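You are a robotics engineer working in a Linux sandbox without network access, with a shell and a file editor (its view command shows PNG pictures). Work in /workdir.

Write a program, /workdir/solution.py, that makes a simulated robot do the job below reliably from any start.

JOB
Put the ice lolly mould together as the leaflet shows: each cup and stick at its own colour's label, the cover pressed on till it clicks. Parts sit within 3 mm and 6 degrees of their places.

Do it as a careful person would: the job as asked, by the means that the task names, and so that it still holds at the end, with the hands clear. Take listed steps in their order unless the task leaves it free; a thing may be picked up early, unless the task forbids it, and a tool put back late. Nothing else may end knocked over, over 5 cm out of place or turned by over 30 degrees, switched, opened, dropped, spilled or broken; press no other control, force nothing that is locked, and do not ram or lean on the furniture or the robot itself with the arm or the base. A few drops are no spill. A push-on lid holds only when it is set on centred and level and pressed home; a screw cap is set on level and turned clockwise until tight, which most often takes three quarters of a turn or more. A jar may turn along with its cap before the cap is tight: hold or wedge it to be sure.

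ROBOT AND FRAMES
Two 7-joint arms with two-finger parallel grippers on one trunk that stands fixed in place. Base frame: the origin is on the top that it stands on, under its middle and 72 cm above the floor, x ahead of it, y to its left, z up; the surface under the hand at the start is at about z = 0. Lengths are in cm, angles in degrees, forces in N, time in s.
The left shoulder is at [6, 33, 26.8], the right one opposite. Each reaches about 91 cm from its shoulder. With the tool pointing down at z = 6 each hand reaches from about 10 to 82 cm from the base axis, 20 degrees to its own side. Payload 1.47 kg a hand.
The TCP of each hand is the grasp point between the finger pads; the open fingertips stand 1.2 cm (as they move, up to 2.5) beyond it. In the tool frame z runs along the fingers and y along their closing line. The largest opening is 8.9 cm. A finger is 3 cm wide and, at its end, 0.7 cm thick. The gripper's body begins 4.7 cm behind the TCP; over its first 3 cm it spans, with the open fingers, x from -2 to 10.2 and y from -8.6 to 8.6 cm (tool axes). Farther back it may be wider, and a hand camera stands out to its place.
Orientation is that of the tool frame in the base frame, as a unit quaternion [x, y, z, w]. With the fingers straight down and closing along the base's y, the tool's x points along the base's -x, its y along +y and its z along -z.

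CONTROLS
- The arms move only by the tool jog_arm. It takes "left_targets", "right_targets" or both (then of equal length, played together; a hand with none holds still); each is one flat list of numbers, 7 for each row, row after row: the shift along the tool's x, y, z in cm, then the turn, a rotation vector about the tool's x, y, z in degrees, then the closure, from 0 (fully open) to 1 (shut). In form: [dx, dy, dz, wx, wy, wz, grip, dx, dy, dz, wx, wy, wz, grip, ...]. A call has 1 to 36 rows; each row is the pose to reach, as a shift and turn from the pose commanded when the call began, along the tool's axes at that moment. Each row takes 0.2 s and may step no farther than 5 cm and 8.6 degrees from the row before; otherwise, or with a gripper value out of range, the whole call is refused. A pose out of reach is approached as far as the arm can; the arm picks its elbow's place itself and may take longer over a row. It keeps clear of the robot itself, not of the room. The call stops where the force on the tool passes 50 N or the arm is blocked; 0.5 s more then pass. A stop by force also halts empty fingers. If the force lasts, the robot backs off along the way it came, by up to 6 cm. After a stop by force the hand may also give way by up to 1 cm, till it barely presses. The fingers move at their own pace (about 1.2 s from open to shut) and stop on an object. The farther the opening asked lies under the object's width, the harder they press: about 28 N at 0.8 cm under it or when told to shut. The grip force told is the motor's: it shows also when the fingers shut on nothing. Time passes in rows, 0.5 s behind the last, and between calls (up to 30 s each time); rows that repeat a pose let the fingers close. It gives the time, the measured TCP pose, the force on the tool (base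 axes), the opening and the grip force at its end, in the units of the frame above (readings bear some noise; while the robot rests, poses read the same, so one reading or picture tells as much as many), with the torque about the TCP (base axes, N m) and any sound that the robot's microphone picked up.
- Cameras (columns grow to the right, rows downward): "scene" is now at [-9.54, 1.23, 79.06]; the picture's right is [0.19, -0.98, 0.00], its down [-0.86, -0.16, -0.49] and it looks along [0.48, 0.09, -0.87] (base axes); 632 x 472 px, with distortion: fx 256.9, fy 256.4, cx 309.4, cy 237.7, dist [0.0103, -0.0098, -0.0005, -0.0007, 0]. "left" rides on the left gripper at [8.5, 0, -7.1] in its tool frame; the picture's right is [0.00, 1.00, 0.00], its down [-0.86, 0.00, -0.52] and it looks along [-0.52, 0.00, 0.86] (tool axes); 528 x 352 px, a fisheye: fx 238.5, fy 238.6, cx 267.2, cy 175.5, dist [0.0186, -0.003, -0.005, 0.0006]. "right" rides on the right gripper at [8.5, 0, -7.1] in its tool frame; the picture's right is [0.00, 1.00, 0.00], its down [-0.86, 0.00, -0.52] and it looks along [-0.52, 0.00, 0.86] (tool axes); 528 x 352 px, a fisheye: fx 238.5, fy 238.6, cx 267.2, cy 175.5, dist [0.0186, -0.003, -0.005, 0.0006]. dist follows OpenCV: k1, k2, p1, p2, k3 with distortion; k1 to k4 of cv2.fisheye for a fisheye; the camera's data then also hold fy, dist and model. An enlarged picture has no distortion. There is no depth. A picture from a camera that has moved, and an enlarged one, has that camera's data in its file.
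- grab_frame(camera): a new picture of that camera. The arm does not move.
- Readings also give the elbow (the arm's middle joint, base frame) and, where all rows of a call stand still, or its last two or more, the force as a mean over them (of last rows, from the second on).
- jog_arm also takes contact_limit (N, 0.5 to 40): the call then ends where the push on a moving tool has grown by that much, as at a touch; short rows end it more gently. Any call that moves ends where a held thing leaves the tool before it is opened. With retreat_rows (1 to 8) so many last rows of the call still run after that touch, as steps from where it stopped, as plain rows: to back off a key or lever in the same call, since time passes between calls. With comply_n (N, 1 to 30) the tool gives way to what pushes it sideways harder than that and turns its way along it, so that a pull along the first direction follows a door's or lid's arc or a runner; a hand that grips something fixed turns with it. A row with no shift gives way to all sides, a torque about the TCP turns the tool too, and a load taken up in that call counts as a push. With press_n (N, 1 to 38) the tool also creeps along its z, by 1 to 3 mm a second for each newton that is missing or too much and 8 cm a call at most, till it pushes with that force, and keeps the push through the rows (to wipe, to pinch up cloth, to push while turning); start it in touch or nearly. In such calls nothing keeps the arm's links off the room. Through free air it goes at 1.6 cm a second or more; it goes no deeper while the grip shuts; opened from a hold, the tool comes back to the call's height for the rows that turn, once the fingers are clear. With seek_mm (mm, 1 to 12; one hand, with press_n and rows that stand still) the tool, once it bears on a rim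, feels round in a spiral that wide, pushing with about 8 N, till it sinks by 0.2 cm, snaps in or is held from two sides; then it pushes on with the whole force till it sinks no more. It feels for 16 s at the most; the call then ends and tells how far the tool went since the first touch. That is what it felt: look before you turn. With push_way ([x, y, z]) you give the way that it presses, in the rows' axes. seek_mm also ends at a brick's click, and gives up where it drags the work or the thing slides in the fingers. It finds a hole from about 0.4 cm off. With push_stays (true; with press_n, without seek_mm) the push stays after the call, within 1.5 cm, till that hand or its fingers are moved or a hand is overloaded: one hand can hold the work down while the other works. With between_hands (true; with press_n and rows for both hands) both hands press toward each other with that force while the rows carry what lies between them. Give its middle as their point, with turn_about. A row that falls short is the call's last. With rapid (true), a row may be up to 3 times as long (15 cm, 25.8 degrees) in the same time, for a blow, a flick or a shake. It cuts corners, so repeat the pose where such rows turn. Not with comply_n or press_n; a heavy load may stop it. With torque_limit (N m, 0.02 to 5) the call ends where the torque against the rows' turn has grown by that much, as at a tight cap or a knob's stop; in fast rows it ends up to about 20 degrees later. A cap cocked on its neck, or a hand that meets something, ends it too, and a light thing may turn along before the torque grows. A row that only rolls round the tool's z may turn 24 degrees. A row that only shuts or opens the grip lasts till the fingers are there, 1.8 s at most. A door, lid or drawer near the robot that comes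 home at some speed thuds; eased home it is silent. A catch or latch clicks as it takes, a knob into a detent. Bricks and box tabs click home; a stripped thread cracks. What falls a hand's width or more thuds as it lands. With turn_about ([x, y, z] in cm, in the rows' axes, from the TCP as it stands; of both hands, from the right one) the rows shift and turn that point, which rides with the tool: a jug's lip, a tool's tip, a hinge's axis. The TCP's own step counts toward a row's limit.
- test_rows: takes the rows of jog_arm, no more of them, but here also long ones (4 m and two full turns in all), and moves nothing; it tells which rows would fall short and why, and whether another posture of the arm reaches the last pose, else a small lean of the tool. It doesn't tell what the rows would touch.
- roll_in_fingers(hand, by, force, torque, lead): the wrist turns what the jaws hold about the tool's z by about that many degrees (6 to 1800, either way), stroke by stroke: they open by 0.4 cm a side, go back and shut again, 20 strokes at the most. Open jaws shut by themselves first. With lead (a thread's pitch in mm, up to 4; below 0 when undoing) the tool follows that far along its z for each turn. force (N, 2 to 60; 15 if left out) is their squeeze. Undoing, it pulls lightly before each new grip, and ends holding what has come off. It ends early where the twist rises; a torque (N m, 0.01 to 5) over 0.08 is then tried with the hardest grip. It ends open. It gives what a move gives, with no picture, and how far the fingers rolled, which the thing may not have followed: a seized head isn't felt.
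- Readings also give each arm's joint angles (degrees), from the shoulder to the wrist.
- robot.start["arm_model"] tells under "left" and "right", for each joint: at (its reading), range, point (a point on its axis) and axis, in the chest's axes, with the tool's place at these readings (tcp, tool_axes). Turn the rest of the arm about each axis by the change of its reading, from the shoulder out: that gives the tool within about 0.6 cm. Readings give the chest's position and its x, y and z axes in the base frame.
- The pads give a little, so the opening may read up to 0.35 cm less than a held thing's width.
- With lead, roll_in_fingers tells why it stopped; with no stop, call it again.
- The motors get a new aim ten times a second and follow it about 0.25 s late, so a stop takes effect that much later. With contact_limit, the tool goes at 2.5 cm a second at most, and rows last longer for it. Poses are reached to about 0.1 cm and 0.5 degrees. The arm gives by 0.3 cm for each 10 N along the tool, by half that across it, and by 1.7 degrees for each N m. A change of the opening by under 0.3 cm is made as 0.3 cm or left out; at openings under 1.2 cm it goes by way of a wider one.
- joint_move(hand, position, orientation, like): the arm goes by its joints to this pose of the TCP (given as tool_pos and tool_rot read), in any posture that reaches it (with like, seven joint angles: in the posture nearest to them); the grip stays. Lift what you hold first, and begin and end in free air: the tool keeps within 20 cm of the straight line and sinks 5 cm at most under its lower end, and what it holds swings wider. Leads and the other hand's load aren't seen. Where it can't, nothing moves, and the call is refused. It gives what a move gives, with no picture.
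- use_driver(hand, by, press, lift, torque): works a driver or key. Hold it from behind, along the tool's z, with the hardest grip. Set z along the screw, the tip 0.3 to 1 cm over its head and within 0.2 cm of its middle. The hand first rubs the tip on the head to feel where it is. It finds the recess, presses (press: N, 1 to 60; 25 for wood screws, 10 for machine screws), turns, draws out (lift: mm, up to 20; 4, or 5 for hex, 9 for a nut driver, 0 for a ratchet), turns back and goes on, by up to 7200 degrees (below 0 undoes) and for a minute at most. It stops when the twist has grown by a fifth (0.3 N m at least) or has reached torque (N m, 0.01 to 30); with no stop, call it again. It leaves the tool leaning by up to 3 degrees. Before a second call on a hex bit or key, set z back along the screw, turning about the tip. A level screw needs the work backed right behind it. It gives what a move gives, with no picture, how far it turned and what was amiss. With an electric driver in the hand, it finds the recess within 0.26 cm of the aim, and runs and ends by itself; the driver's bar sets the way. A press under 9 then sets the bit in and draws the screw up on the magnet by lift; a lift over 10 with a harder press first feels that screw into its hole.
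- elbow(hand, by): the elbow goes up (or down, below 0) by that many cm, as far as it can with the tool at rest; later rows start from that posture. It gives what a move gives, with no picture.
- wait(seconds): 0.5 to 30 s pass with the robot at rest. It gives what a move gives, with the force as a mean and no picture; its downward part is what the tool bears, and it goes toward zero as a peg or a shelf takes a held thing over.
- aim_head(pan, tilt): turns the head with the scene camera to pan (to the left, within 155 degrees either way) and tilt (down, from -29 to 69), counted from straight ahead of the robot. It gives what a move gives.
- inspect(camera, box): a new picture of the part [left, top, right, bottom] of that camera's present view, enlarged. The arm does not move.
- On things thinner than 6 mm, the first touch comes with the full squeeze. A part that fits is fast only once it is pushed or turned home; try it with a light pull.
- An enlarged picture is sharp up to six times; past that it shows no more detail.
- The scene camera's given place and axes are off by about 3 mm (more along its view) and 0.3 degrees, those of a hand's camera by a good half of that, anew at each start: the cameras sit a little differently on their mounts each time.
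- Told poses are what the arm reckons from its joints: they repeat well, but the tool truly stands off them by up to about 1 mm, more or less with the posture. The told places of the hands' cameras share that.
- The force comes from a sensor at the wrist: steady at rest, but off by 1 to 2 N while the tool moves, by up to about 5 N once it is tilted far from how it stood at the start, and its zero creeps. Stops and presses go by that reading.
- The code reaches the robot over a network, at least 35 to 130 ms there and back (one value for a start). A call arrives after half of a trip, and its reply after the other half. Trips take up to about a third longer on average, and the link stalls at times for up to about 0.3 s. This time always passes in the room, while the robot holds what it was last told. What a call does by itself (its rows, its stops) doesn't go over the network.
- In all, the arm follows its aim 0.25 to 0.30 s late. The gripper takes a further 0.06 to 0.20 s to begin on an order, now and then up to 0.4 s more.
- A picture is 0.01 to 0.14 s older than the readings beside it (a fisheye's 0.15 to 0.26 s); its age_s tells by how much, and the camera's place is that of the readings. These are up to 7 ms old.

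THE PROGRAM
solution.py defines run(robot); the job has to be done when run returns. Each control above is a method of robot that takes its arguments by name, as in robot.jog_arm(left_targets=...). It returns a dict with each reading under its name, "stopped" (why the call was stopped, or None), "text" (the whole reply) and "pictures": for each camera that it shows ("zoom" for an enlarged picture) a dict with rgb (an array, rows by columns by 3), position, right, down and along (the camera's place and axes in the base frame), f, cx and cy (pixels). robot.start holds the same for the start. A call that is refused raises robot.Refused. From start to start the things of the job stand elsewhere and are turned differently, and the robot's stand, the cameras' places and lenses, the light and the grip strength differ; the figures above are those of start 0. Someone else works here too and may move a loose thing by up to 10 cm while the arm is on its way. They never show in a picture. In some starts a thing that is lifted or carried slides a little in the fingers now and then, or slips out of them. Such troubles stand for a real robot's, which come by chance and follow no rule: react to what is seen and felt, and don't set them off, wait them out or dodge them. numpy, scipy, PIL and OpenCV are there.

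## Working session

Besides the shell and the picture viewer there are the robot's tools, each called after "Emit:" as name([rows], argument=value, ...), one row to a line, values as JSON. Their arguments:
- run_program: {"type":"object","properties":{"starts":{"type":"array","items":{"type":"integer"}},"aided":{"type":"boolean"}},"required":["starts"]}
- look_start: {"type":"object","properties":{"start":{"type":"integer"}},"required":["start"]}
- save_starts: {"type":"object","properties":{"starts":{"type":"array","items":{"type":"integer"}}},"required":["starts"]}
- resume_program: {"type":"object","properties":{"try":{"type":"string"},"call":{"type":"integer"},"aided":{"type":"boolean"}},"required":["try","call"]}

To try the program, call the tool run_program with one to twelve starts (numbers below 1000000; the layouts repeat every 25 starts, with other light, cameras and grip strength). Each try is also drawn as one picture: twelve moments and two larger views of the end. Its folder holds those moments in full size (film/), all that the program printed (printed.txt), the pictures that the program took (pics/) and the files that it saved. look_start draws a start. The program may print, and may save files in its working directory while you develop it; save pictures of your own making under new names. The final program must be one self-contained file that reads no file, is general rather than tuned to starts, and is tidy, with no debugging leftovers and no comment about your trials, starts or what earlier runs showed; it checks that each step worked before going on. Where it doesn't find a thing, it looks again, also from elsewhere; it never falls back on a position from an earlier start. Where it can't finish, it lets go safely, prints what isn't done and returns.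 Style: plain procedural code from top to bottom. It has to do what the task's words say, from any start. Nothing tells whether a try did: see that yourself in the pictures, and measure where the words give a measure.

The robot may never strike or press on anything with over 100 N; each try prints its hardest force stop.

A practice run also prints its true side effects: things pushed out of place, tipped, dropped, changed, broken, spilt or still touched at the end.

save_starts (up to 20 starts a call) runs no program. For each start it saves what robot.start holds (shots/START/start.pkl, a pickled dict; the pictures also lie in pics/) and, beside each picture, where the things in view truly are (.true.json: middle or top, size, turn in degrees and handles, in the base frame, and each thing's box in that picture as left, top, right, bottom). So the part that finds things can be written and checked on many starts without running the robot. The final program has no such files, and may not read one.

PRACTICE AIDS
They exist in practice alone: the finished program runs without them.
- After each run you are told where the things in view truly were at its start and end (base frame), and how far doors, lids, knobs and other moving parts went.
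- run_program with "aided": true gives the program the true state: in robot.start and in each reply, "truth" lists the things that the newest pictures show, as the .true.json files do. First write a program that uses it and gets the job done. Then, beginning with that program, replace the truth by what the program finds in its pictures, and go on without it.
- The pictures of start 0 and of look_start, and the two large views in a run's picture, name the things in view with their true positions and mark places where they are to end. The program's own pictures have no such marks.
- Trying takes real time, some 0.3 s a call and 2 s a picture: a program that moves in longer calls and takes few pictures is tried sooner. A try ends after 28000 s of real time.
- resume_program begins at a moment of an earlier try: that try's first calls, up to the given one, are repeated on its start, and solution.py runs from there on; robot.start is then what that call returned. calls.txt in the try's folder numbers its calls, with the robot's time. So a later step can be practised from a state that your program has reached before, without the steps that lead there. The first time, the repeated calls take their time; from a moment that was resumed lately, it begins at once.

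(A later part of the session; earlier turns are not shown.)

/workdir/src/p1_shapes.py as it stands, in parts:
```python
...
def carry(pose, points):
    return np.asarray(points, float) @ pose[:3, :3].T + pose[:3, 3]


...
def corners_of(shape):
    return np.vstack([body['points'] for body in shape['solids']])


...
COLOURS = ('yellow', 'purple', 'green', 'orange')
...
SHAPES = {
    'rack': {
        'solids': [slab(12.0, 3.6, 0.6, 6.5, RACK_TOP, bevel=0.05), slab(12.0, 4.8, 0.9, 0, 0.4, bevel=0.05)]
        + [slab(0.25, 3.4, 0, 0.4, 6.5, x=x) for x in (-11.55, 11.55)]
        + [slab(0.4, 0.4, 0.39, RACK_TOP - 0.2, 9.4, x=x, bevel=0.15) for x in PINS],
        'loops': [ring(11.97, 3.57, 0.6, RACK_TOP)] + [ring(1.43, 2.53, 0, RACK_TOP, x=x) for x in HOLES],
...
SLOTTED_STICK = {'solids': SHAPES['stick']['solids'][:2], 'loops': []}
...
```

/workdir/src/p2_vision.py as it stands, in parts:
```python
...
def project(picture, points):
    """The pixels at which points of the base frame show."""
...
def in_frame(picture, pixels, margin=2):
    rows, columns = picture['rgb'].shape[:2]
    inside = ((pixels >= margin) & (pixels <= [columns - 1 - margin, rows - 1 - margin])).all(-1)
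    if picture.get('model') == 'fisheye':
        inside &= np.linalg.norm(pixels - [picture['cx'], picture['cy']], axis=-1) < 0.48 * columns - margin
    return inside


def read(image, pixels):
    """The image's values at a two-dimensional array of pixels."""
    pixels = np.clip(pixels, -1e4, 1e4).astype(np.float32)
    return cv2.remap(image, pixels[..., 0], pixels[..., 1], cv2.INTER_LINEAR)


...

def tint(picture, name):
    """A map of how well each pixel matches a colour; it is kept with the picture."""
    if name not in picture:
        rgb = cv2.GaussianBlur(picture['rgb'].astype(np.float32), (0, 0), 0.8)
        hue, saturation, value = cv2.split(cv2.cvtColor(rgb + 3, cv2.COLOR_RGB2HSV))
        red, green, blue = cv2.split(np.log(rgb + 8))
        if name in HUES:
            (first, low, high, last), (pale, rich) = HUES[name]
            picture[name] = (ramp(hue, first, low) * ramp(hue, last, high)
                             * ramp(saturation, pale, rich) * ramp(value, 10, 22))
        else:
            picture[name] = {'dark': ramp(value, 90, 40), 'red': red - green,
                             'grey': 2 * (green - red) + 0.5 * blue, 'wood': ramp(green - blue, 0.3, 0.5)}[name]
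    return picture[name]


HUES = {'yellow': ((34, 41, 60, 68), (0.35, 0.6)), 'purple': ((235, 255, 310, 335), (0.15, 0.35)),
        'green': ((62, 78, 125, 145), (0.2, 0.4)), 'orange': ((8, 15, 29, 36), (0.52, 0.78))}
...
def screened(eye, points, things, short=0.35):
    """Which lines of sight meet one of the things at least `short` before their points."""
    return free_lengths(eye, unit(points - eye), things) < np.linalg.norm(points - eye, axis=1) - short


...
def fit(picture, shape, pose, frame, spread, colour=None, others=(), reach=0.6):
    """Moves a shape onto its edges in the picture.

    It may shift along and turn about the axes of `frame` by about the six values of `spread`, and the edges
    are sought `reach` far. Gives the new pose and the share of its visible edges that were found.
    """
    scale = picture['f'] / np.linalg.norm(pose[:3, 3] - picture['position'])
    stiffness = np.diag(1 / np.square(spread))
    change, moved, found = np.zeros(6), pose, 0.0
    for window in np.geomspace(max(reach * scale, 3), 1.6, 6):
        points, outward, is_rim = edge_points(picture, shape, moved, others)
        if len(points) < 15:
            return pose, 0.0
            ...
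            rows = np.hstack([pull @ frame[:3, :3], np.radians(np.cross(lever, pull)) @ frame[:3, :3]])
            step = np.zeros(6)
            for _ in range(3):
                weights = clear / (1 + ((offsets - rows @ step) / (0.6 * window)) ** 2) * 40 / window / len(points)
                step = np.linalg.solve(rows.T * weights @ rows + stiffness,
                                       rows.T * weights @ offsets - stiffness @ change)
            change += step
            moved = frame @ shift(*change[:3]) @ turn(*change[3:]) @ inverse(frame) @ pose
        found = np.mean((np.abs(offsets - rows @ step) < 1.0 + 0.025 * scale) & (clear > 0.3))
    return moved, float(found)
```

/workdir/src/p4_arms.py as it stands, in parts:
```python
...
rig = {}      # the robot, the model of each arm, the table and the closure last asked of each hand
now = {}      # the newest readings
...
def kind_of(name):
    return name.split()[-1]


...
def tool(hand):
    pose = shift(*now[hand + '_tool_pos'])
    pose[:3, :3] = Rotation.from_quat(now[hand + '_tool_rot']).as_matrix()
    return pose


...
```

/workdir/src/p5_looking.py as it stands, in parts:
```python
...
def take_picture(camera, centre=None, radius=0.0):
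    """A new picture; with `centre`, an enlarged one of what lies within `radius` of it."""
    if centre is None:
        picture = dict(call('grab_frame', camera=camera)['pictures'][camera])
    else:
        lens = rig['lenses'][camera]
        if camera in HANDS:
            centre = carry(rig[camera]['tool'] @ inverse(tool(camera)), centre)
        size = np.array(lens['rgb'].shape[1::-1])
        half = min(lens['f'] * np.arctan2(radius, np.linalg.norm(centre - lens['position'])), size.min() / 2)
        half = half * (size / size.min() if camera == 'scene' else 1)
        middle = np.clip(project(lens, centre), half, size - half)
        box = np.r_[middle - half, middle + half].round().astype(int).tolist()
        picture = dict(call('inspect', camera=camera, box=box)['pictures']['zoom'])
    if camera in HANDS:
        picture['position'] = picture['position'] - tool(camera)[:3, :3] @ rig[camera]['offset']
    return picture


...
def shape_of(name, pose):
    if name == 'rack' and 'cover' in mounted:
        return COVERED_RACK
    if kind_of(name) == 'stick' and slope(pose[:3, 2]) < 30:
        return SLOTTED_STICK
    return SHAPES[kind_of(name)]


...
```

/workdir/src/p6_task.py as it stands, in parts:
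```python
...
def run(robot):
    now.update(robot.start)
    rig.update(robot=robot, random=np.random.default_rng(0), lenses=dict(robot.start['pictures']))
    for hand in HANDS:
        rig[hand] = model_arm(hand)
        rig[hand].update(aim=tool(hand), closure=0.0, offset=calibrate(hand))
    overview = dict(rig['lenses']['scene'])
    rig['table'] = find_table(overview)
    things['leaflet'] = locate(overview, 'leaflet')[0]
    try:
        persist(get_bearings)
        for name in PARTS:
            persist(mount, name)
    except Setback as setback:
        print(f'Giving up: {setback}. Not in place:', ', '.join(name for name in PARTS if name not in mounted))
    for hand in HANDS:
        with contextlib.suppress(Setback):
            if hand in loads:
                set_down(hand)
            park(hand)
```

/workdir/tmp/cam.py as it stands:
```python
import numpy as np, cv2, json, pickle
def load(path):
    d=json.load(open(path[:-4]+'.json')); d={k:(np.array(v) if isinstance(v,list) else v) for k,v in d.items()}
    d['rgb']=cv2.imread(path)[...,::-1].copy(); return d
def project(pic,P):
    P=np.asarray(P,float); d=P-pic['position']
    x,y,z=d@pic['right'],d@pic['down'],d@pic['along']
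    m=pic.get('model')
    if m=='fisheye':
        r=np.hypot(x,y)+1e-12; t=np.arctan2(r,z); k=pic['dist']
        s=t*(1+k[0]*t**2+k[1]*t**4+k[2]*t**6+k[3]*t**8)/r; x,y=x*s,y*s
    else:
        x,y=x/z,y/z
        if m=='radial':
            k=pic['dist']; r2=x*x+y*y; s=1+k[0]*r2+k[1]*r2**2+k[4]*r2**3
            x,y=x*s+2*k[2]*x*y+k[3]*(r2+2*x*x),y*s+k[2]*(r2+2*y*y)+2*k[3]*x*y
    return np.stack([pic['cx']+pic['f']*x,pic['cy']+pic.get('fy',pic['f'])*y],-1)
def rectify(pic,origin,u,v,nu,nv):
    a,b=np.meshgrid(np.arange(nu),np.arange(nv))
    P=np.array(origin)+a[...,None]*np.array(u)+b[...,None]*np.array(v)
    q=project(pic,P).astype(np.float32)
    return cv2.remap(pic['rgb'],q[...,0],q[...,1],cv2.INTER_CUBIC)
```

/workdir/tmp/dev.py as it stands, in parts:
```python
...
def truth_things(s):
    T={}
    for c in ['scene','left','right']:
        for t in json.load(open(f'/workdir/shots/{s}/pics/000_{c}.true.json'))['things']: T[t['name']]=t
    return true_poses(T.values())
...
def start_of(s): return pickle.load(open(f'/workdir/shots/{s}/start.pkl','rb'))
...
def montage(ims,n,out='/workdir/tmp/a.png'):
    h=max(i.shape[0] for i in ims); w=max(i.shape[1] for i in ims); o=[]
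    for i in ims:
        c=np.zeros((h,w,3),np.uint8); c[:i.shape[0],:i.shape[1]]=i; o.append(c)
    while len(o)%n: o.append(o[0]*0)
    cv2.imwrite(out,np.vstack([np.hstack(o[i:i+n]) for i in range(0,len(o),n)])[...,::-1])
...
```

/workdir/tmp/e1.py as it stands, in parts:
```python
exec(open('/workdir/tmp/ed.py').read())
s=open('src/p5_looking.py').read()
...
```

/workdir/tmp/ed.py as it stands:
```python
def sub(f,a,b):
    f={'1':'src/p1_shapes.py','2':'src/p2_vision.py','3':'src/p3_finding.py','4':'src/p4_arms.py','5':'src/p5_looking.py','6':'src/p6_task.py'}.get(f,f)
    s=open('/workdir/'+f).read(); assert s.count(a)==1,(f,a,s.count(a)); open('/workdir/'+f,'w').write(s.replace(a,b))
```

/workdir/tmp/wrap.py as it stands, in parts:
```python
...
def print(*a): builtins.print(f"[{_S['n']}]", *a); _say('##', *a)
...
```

```bash
cd /workdir && cat > tmp/cast.py <<'EOF'
exec(open('/workdir/tmp/dev.py').read())
S=[int(s) for s in os.listdir('shots') if s.isdigit()]; S.sort()
# true table colour per camera: pixels whose rays hit the free table near the middle
def table_pixels(st,cam,T):
    p=st['pictures'][cam]
    g=np.moveaxis(np.mgrid[18:52:1.,-35:36:1.],0,-1).reshape(-1,2); pts=np.column_stack([g,np.zeros(len(g))])
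    px=project(p,pts); ok=in_frame(p,px,6)&((pts-p['position'])@p['along']>5)
    if ok.sum()<20: return None
    c=read(cv2.GaussianBlur(p['rgb'].astype(np.float32),(0,0),1.5),px[ok][None])[0]
    l=np.log(c+1); rg=l[:,0]-l[:,1]
    # the reddish mode
    h,e=np.histogram(rg,np.arange(-.5,1.2,.02)); h=np.convolve(h,[1,2,3,2,1],'same'); m=e[h.argmax()]+.01
    k=np.abs(rg-m)<.05
    return np.median(c[k],0),k.mean(),ok.sum()
rows=[]
for s in S:
    st=start_of(s); o=[]
    for cam in ('scene','left','right'):
        r=table_pixels(st,cam,None)
        o.append([np.nan]*4 if r is None else [np.log(r[0][0]/r[0][1]),np.log(r[0][2]/r[0][1]),r[0][1],r[1]])
    rows.append(o)
rows=np.array(rows); pickle.dump((S,rows),open('tmp/cast.pkl','wb'))
for k,cam in enumerate(('scene','left','right')):
    print(cam,'median',np.nanmedian(rows[:,k],0).round(2),'pct5/95',np.nanpercentile(rows[:,k],[5,95],axis=0).round(2).tolist())
    m=np.nanmedian(rows[:,k],0)
    for s,r in zip(S,rows[:,k]):
        if np.abs(r[:2]-m[:2]).max()>.13 or abs(np.log(r[2]/m[2]))>.4: print('   ',s,r.round(2))
EOF
python tmp/cast.py
```

```text
scene median [ 0.35 -0.14 90.76  0.66] pct5/95 [[0.29, -0.18, 74.68, 0.54], [0.39, -0.09, 109.0, 0.74]]
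    24 [ 8.0000e-02 -8.0000e-02  2.0368e+02  4.5000e-01]
    37 [ 0.86 -0.44 69.36  0.61]
    103 [ 1.100e-01 -1.000e-02  9.325e+01  7.200e-01]
    158 [ 1.7000e-01 -5.0000e-02  1.2799e+02  6.5000e-01]
left median [ 0.35 -0.14 99.78  0.62] pct5/95 [[0.29, -0.19, 85.86, 0.49], [0.39, -0.1, 120.14, 0.69]]
    6 [ 5.0000e-02 -8.0000e-02  1.8638e+02  4.1000e-01]
    131 [ 7.0000e-02 -1.1000e-01  1.5726e+02  4.1000e-01]
    156 [ 9.0000e-02 -1.1000e-01  1.7289e+02  4.1000e-01]
right median [  0.34  -0.14 105.76   0.61] pct5/95 [[0.28, -0.19, 89.52, 0.5], [0.39, -0.09, 125.51, 0.68]]
    131 [ 1.1000e-01 -1.2000e-01  1.5785e+02  3.4000e-01]
```

```bash
cd /workdir && cat > tmp/cast2.py <<'EOF'
exec(open('/workdir/tmp/dev.py').read())
S=[int(s) for s in os.listdir('shots') if s.isdigit() and int(s)>=120]+[37]; S.sort()
for cam,out,k in (('scene','a',.27),('left','b',.32)):
    ims=[]
    for s in S:
        st=start_of(s); ims.append(cv2.resize(st['pictures'][cam]['rgb'],None,fx=k,fy=k,interpolation=cv2.INTER_AREA))
        cv2.putText(ims[-1],str(s),(2,12),0,.45,(0,255,255),1)
    montage(ims,10,f'/workdir/tmp/{out}.png')
EOF
python tmp/cast2.py
```

```text
(no output)
```

View /workdir/tmp/a.png

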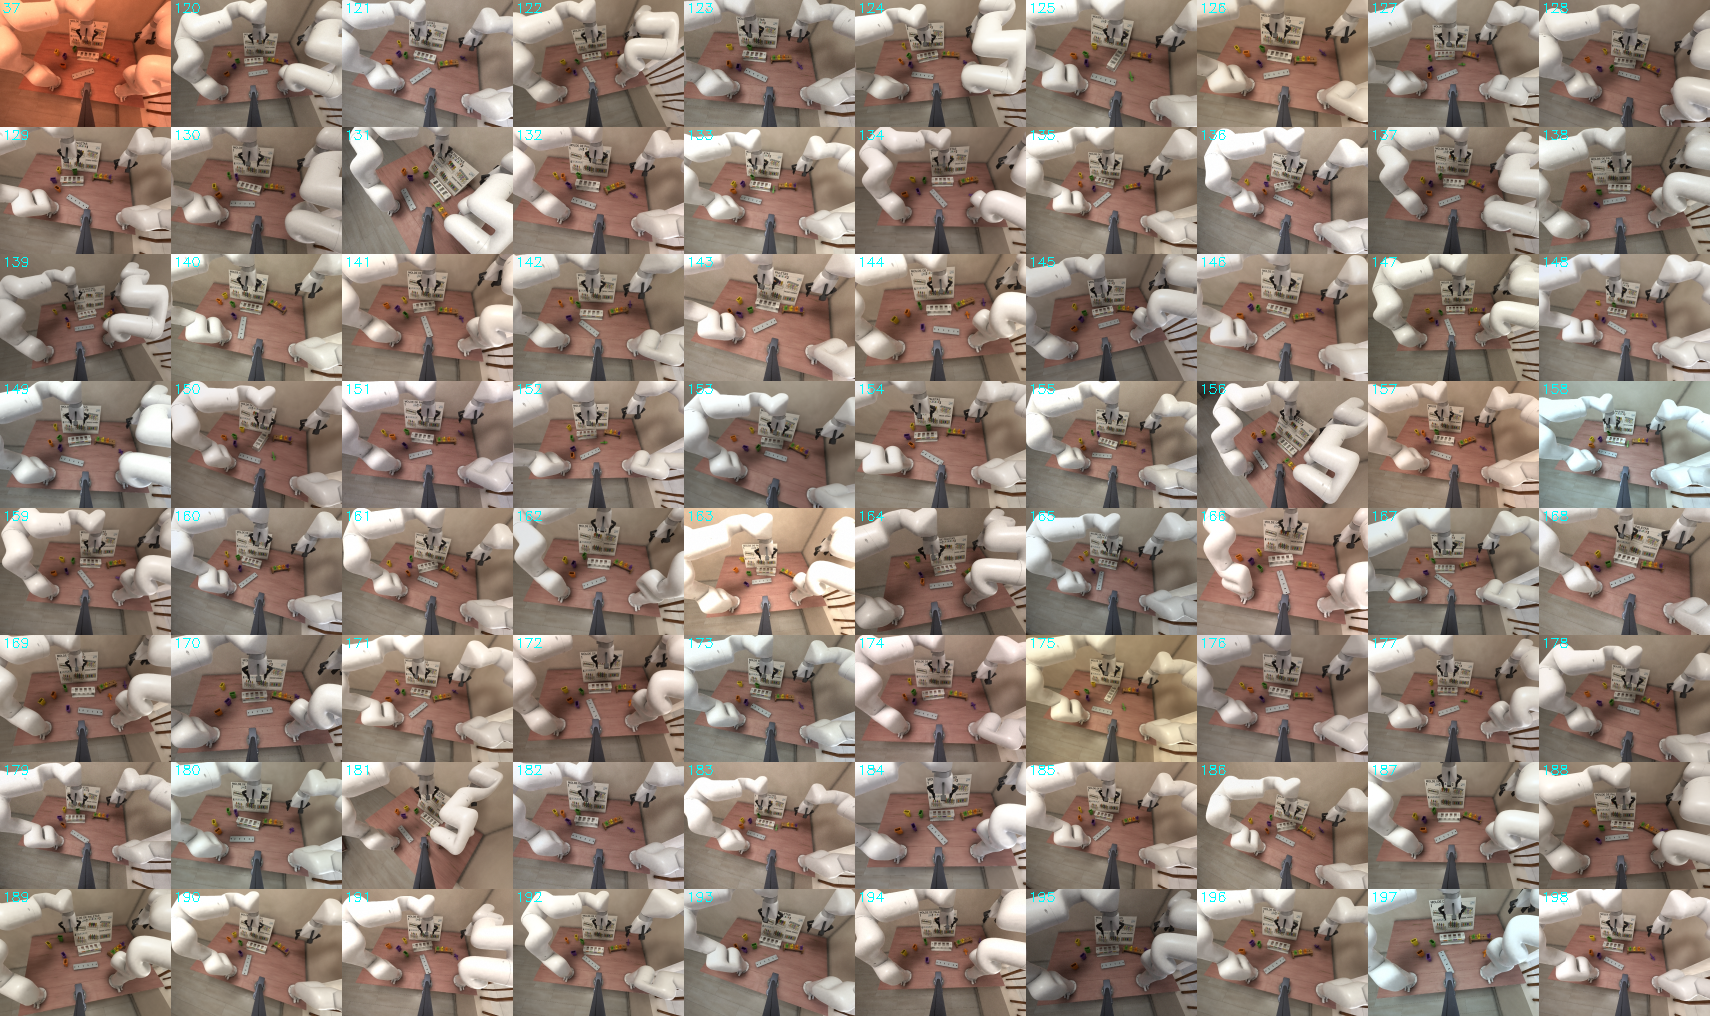

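View /workdir/tmp/b.png

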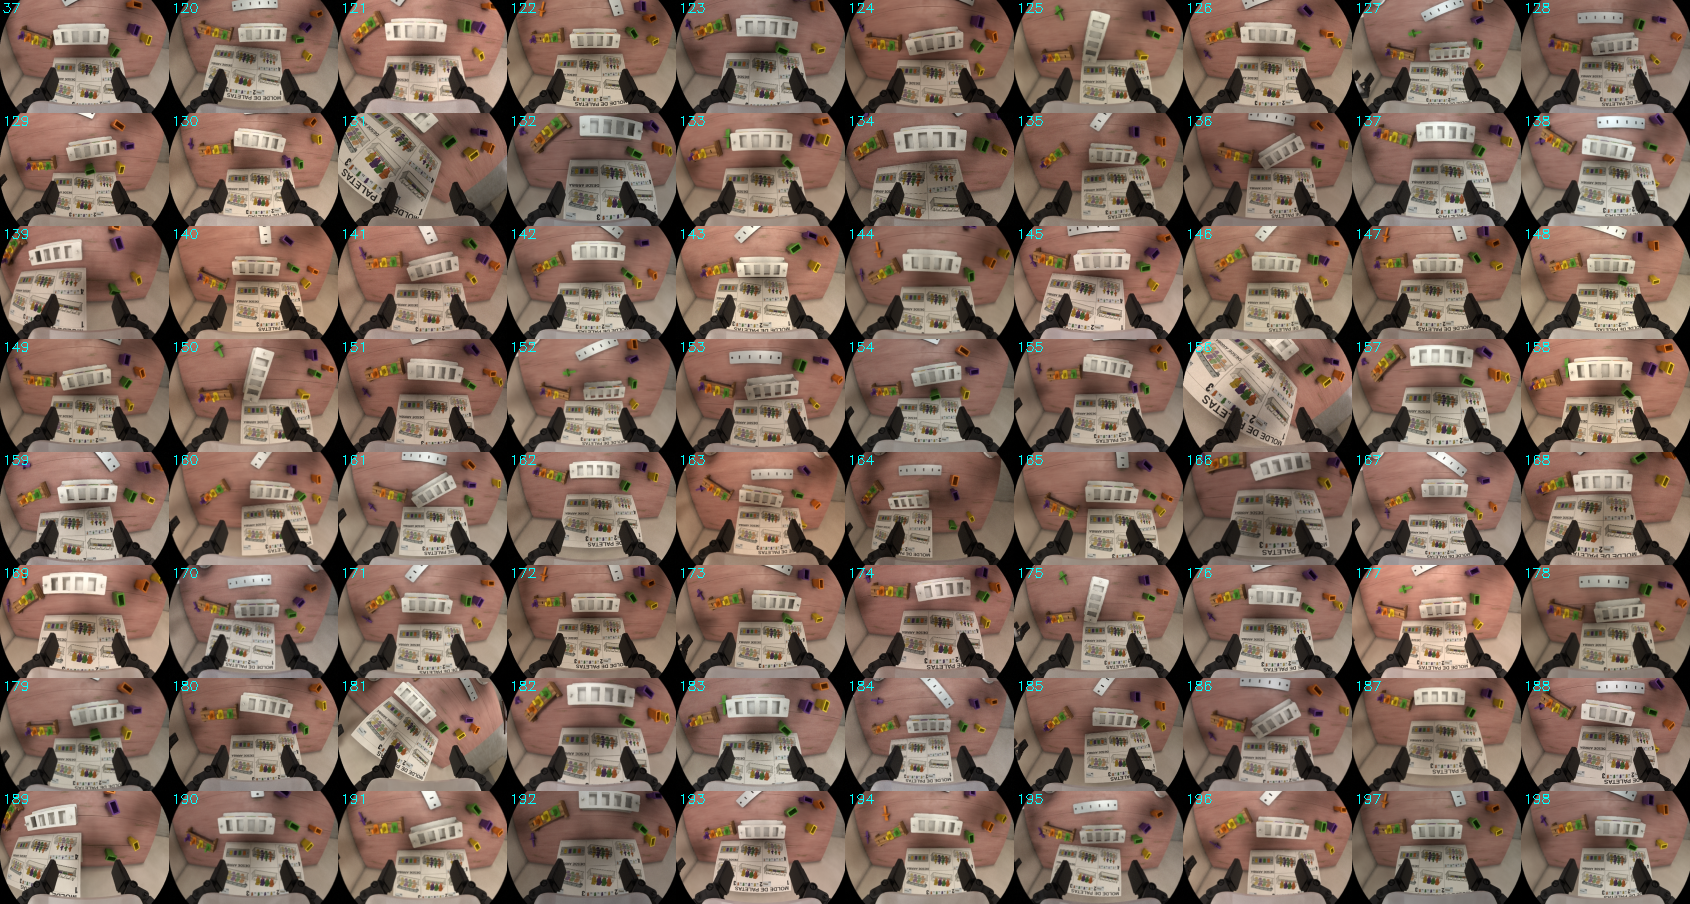

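```bash
cd /workdir && cat > tmp/cast3.py <<'EOF'
exec(open('/workdir/tmp/dev.py').read())
S,rows=pickle.load(open('tmp/cast.pkl','rb'))
def white(p,q=75):
    rgb=cv2.blur(p['rgb'].astype(np.float32),(5,5)).reshape(-1,3)
    rgb=rgb[(rgb.max(1)<240)&(rgb.min(1)>15)]
    b=rgb.min(1) if 0 else rgb[:,1]
    return np.median(rgb[b>np.percentile(b,q)]/rgb[b>np.percentile(b,q)][:,1:2],0), np.median(rgb[:,1])
for q in (60,75,85,93):
  for k,cam in enumerate(('scene','left','right')):
    W=[white(start_of(s)['pictures'][cam],q) for s in S]
    w=np.log(np.array([x[0] for x in W]))[:,[0,2]]; t=rows[:,k,:2]; good=rows[:,k,3]>.46
    r=t-w
    print(q,cam,'white',np.median(w,0).round(3),'table sd',t[good].std(0).round(3),'resid',np.median(r[good],0).round(3),'sd',r[good].std(0).round(3),'max',np.abs(r[good]-np.median(r[good],0)).max(0).round(3),[S[i] for i in np.argsort(-np.abs(r-np.median(r[good],0)).max(1)*good)[:4]], 'level',np.percentile([x[1] for x in W],[0,5,50,95,100]).round())
EOF
python tmp/cast3.py
```

```text
60 scene white [ 0.06  -0.061] table sd [0.06  0.041] resid [ 0.294 -0.076] sd [0.013 0.019] max [0.069 0.072] [163, 158, 144, 166] level [ 84. 101. 119. 137. 158.]
60 left white [ 0.094 -0.105] table sd [0.03  0.029] resid [ 0.256 -0.034] sd [0.012 0.013] max [0.038 0.085] [166, 0, 1, 123] level [ 85.  94. 110. 127. 134.]
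60 right white [ 0.139 -0.13 ] table sd [0.029 0.027] resid [ 0.195 -0.008] sd [0.016 0.018] max [0.047 0.048] [1, 14, 195, 144] level [ 83.  95. 109. 129. 137.]
75 scene white [ 0.049 -0.05 ] table sd [0.06  0.041] resid [ 0.305 -0.087] sd [0.013 0.015] max [0.073 0.091] [163, 158, 144, 0] level [ 84. 101. 119. 137. 158.]
75 left white [ 0.074 -0.096] table sd [0.03  0.029] resid [ 0.274 -0.043] sd [0.009 0.013] max [0.027 0.085] [166, 0, 17, 123] level [ 85.  94. 110. 127. 134.]
75 right white [ 0.116 -0.118] table sd [0.029 0.027] resid [ 0.217 -0.021] sd [0.022 0.018] max [0.057 0.049] [152, 142, 1, 162] level [ 83.  95. 109. 129. 137.]
85 scene white [ 0.041 -0.044] table sd [0.06  0.041] resid [ 0.312 -0.09 ] sd [0.012 0.012] max [0.067 0.081] [163, 158, 37, 7] level [ 84. 101. 119. 137. 158.]
85 left white [ 0.069 -0.094] table sd [0.03  0.029] resid [ 0.279 -0.046] sd [0.008 0.013] max [0.027 0.087] [166, 134, 123, 17] level [ 85.  94. 110. 127. 134.]
85 right white [ 0.081 -0.101] table sd [0.029 0.027] resid [ 0.253 -0.036] sd [0.016 0.017] max [0.051 0.059] [3, 1, 194, 162] level [ 83.  95. 109. 129. 137.]
93 scene white [ 0.032 -0.041] table sd [0.06  0.041] resid [ 0.32  -0.094] sd [0.012 0.012] max [0.052 0.056] [163, 158, 37, 3] level [ 84. 101. 119. 137. 158.]
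93 left white [ 0.065 -0.09 ] table sd [0.03  0.029] resid [ 0.284 -0.05 ] sd [0.013 0.015] max [0.041 0.103] [166, 114, 134, 133] level [ 85.  94. 110. 127. 134.]
93 right white [ 0.072 -0.093] table sd [0.029 0.027] resid [ 0.262 -0.043] sd [0.013 0.015] max [0.034 0.056] [1, 173, 107, 196] level [ 83.  95. 109. 129. 137.]
```

```bash
cd /workdir && export OMP_NUM_THREADS=1 && cat > tmp/e.py <<'EOF'
exec(open('/workdir/tmp/ed.py').read())
sub('2','''def tint(picture, name):''','''def white_balance(picture):
    """The gains that undo a camera's colour cast: the brightest things in its view are a warm white."""
    rgb = cv2.blur(picture['rgb'].astype(np.float32), (5, 5)).reshape(-1, 3)
    rgb = rgb[(rgb.min(1) > 5) & (rgb.max(1) < 240)]
    gains = [1.06, 1.0, 0.93] / np.median(rgb[rgb[:, 1] >= np.percentile(rgb[:, 1], 88)], 0)
    return gains * 115 / np.median(rgb * gains)


def balanced(picture, gains):
    return dict(picture, rgb=cv2.transform(picture['rgb'], np.diag(gains)))


def tint(picture, name):''')
EOF
python tmp/e.py; cat > tmp/hue.py <<'EOF'
exec(open('/workdir/tmp/dev.py').read())
S=sorted(int(s) for s in os.listdir('shots') if s.isdigit())
res={}; G=[]
for s in S:
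    st=start_of(s); T=truth_things(s)
    for cam in ('scene','left','right'):
        p=st['pictures'][cam]; g=white_balance(p); G.append(g)
        for bal in (0,1):
            q=balanced(p,g) if bal else p
            hsv=cv2.cvtColor(cv2.GaussianBlur(q['rgb'].astype(np.float32),(0,0),.8)+3,cv2.COLOR_RGB2HSV)
            for c in COLOURS:
                n=c+' cup'
                if n not in T: continue
                px=project(q,carry(T[n],corners_of(SHAPES['cup'])))
                if not in_frame(q,px).all() or ((T[n][:3,3]-q['position'])@q['along']<5): continue
                m=np.zeros(hsv.shape[:2],np.uint8); cv2.fillConvexPoly(m,cv2.convexHull(px.round().astype(np.int32)),1); m=cv2.erode(m,np.ones((3,3)))>0
                v=hsv[m]
                if len(v)<20 or np.median(v[:,1])<.3 or screened(q['position'],carry(T[n],[[0,0,4]]),[(SHAPES['cup'],T[k]) for k in T if k.endswith('cup') and k!=n])[0]: continue
                res.setdefault((c,cam=='scene',bal),[]).append([*np.median(v,0),tint(q,c)[m].mean(),s])
print('gains',np.percentile(G,[0,5,50,95,100],axis=0).round(2).tolist())
for k in sorted(res):
    r=np.array(res[k]); print(k,len(r),'hue',np.percentile(r[:,0],[0,2,50,98,100]).round(),'sat',np.percentile(r[:,1],[2,50,98]).round(2),'val',np.percentile(r[:,2],[2,50,98]).round(),'match',np.percentile(r[:,3],[0,2,10,50]).round(2),r[np.argsort(r[:,3])[:3],4])
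EOF
python tmp/hue.py
```

```text
gains [[0.68, 0.73, 0.67], [0.85, 0.86, 0.83], [0.99, 1.0, 1.0], [1.16, 1.19, 1.22], [1.38, 1.35, 1.69]]
('green', False, 0) 180 hue [ 75.  80.  88.  98. 104.] sat [0.54 0.61 0.67] val [ 58.  73. 100.] match [0.55 0.57 0.73 0.85] [ 10. 135. 120.]
('green', False, 1) 180 hue [80. 82. 90. 97. 98.] sat [0.54 0.6  0.66] val [61. 73. 96.] match [0.55 0.57 0.73 0.85] [ 10. 135. 120.]
('green', True, 0) 125 hue [ 44.  79.  87.  97. 107.] sat [0.56 0.6  0.67] val [53. 71. 97.] match [0.   0.63 0.72 0.82] [ 37. 172.  19.]
('green', True, 1) 125 hue [75. 80. 86. 89. 90.] sat [0.57 0.61 0.68] val [54. 67. 79.] match [0.   0.63 0.72 0.82] [ 37. 172.  19.]
('orange', False, 0) 86 hue [21. 22. 24. 25. 26.] sat [0.76 0.83 0.87] val [100. 130. 162.] match [0.78 0.79 0.85 0.9 ] [154. 179. 101.]
('orange', False, 1) 86 hue [21. 22. 24. 25. 25.] sat [0.75 0.83 0.87] val [107. 131. 154.] match [0.78 0.79 0.85 0.9 ] [154. 179. 101.]
('orange', True, 0) 125 hue [14. 21. 23. 26. 31.] sat [0.74 0.82 0.87] val [ 83. 120. 157.] match [0.44 0.6  0.73 0.87] [103. 168. 143.]
('orange', True, 1) 125 hue [21. 21. 23. 25. 25.] sat [0.75 0.82 0.87] val [ 88. 115. 135.] match [0.44 0.6  0.73 0.87] [103. 168. 143.]
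('purple', False, 0) 109 hue [275. 281. 293. 309. 312.] sat [0.44 0.48 0.52] val [51. 64. 87.] match [0.61 0.72 0.75 0.84] [163. 105. 105.]
('purple', False, 1) 109 hue [279. 283. 291. 300. 302.] sat [0.44 0.48 0.52] val [54. 63. 81.] match [0.61 0.72 0.75 0.84] [163. 105. 105.]
('purple', True, 0) 125 hue [259. 277. 296. 311. 346.] sat [0.42 0.48 0.53] val [43. 62. 84.] match [0.   0.59 0.7  0.81] [ 37. 175.  23.]
('purple', True, 1) 125 hue [286. 287. 300. 310. 319.] sat [0.42 0.47 0.54] val [47. 57. 78.] match [0.   0.59 0.7  0.81] [ 37. 175.  23.]
('yellow', False, 0) 136 hue [35. 39. 42. 46. 47.] sat [0.78 0.82 0.86] val [104. 133. 175.] match [0.36 0.58 0.65 0.83] [163. 182. 131.]
('yellow', False, 1) 136 hue [38. 39. 42. 45. 46.] sat [0.77 0.82 0.85] val [110. 135. 158.] match [0.36 0.58 0.65 0.83] [163. 182. 131.]
('yellow', True, 0) 125 hue [25. 40. 42. 48. 56.] sat [0.74 0.8  0.87] val [ 89. 129. 159.] match [0.   0.67 0.71 0.82] [ 37. 141. 157.]
('yellow', True, 1) 125 hue [39. 40. 41. 44. 44.] sat [0.77 0.81 0.87] val [ 98. 123. 137.] match [0.   0.67 0.71 0.82] [ 37. 141. 157.]
```

```bash
cd /workdir && export OMP_NUM_THREADS=1 && cat > tmp/e.py <<'EOF'
exec(open('/workdir/tmp/ed.py').read())
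sub('2','''        found = np.mean((np.abs(offsets - rows @ step) < 1.0 + 0.025 * scale) & (clear > 0.3))
    return moved, float(found)''','''        found = np.mean((np.abs(offsets - rows @ step) < 1.0 + 0.025 * scale) & (clear > 0.3))
    if colour in HUES:
        within = project(picture, carry(moved, points - 0.15 * outward))[None]
        matches = {name: read(tint(picture, name), within).mean() for name in HUES}
        found *= max(matches.values()) < matches[colour] + 0.15
    return moved, float(found)''')
sub('2','''are sought `reach` far. Gives the new pose and the share of its visible edges that were found.''','''are sought `reach` far. Gives the new pose and the share of its visible edges that were found, which is 0
    where they enclose another part's colour.''')
sub('5','''        picture['position'] = picture['position'] - tool(camera)[:3, :3] @ rig[camera]['offset']
    return picture''','''        picture['position'] = picture['position'] - tool(camera)[:3, :3] @ rig[camera]['offset']
    return balanced(picture, rig['gains'][camera])''')
sub('6','''    rig.update(robot=robot, random=np.random.default_rng(0), lenses=dict(robot.start['pictures']))
''','''    gains = {camera: white_balance(picture) for camera, picture in now['pictures'].items()}
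    lenses = {camera: balanced(picture, gains[camera]) for camera, picture in now['pictures'].items()}
    rig.update(robot=robot, random=np.random.default_rng(0), gains=gains, lenses=lenses)
''')
EOF
python tmp/e.py; cat > tmp/stand_hue.py <<'EOF'
exec(open('/workdir/tmp/dev.py').read())
S=sorted(int(s) for s in os.listdir('shots') if s.isdigit())[::2]
H={}
for s in S:
    st=start_of(s); T=truth_things(s)
    for cam in ('scene','left','right'):
        q=balanced(st['pictures'][cam],white_balance(st['pictures'][cam]))
        hsv=cv2.cvtColor(cv2.GaussianBlur(q['rgb'].astype(np.float32),(0,0),.8)+3,cv2.COLOR_RGB2HSV)
        allt=[(SHAPES[kind_of(k)],T[k]) for k in T if kind_of(k) in SHAPES]
        for n in ['wood stand','yellow cup','orange cup','yellow stick','orange stick','green cup','green stick','purple cup','purple stick']:
            if n not in T: continue
            px=project(q,carry(T[n],corners_of(SHAPES[kind_of(n)])))
            if not in_frame(q,px).all() or ((T[n][:3,3]-q['position'])@q['along']<5): continue
            m=np.zeros(hsv.shape[:2],np.uint8)
            for b in shape_of(n,T[n])['solids']: cv2.fillConvexPoly(m,cv2.convexHull(project(q,carry(T[n],b['points'])).round().astype(np.int32)),1)
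            m=cv2.erode(m,np.ones((4,4)))
            for k in T:
                if k!=n and k.endswith('stick') and n=='wood stand':
                    cv2.fillConvexPoly(m,cv2.convexHull(project(q,carry(T[k],1.15*corners_of(SLOTTED_STICK)-[0,0,1])).round().astype(np.int32)),0)
            H.setdefault(n,[]).append(hsv[m>0])
for n in H:
    v=np.vstack(H[n]); v=v[v[:,1]>.35]
    print(n,len(v),'hue',np.percentile(v[:,0],[5,25,50,75,95]).round(),'sat',np.percentile(v[:,1],[5,25,50,75,95]).round(2),'val',np.percentile(v[:,2],[5,50,95]).round())
EOF
python tmp/stand_hue.py
```

```text
wood stand 236155 hue [23. 26. 28. 29. 31.] sat [0.46 0.51 0.54 0.57 0.63] val [ 70. 128. 162.]
yellow cup 61240 hue [37. 41. 43. 46. 48.] sat [0.66 0.78 0.83 0.87 0.94] val [ 85. 128. 195.]
orange cup 53006 hue [20. 23. 24. 25. 27.] sat [0.68 0.78 0.84 0.88 0.94] val [ 64. 123. 190.]
yellow stick 54032 hue [41. 44. 46. 48. 49.] sat [0.67 0.77 0.82 0.87 0.94] val [109. 162. 213.]
orange stick 51139 hue [24. 25. 26. 27. 28.] sat [0.68 0.77 0.82 0.86 0.92] val [111. 162. 213.]
green cup 79992 hue [ 70.  84.  91.  97. 101.] sat [0.47 0.57 0.63 0.71 0.83] val [ 34.  71. 124.]
green stick 53728 hue [ 73.  89.  94.  97. 100.] sat [0.49 0.6  0.64 0.68 0.78] val [ 67. 111. 150.]
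purple cup 61283 hue [277. 282. 291. 305. 324.] sat [0.39 0.45 0.49 0.61 0.73] val [ 24.  59. 104.]
purple stick 38940 hue [275. 282. 287. 294. 318.] sat [0.38 0.44 0.49 0.52 0.57] val [ 53.  84. 120.]
```

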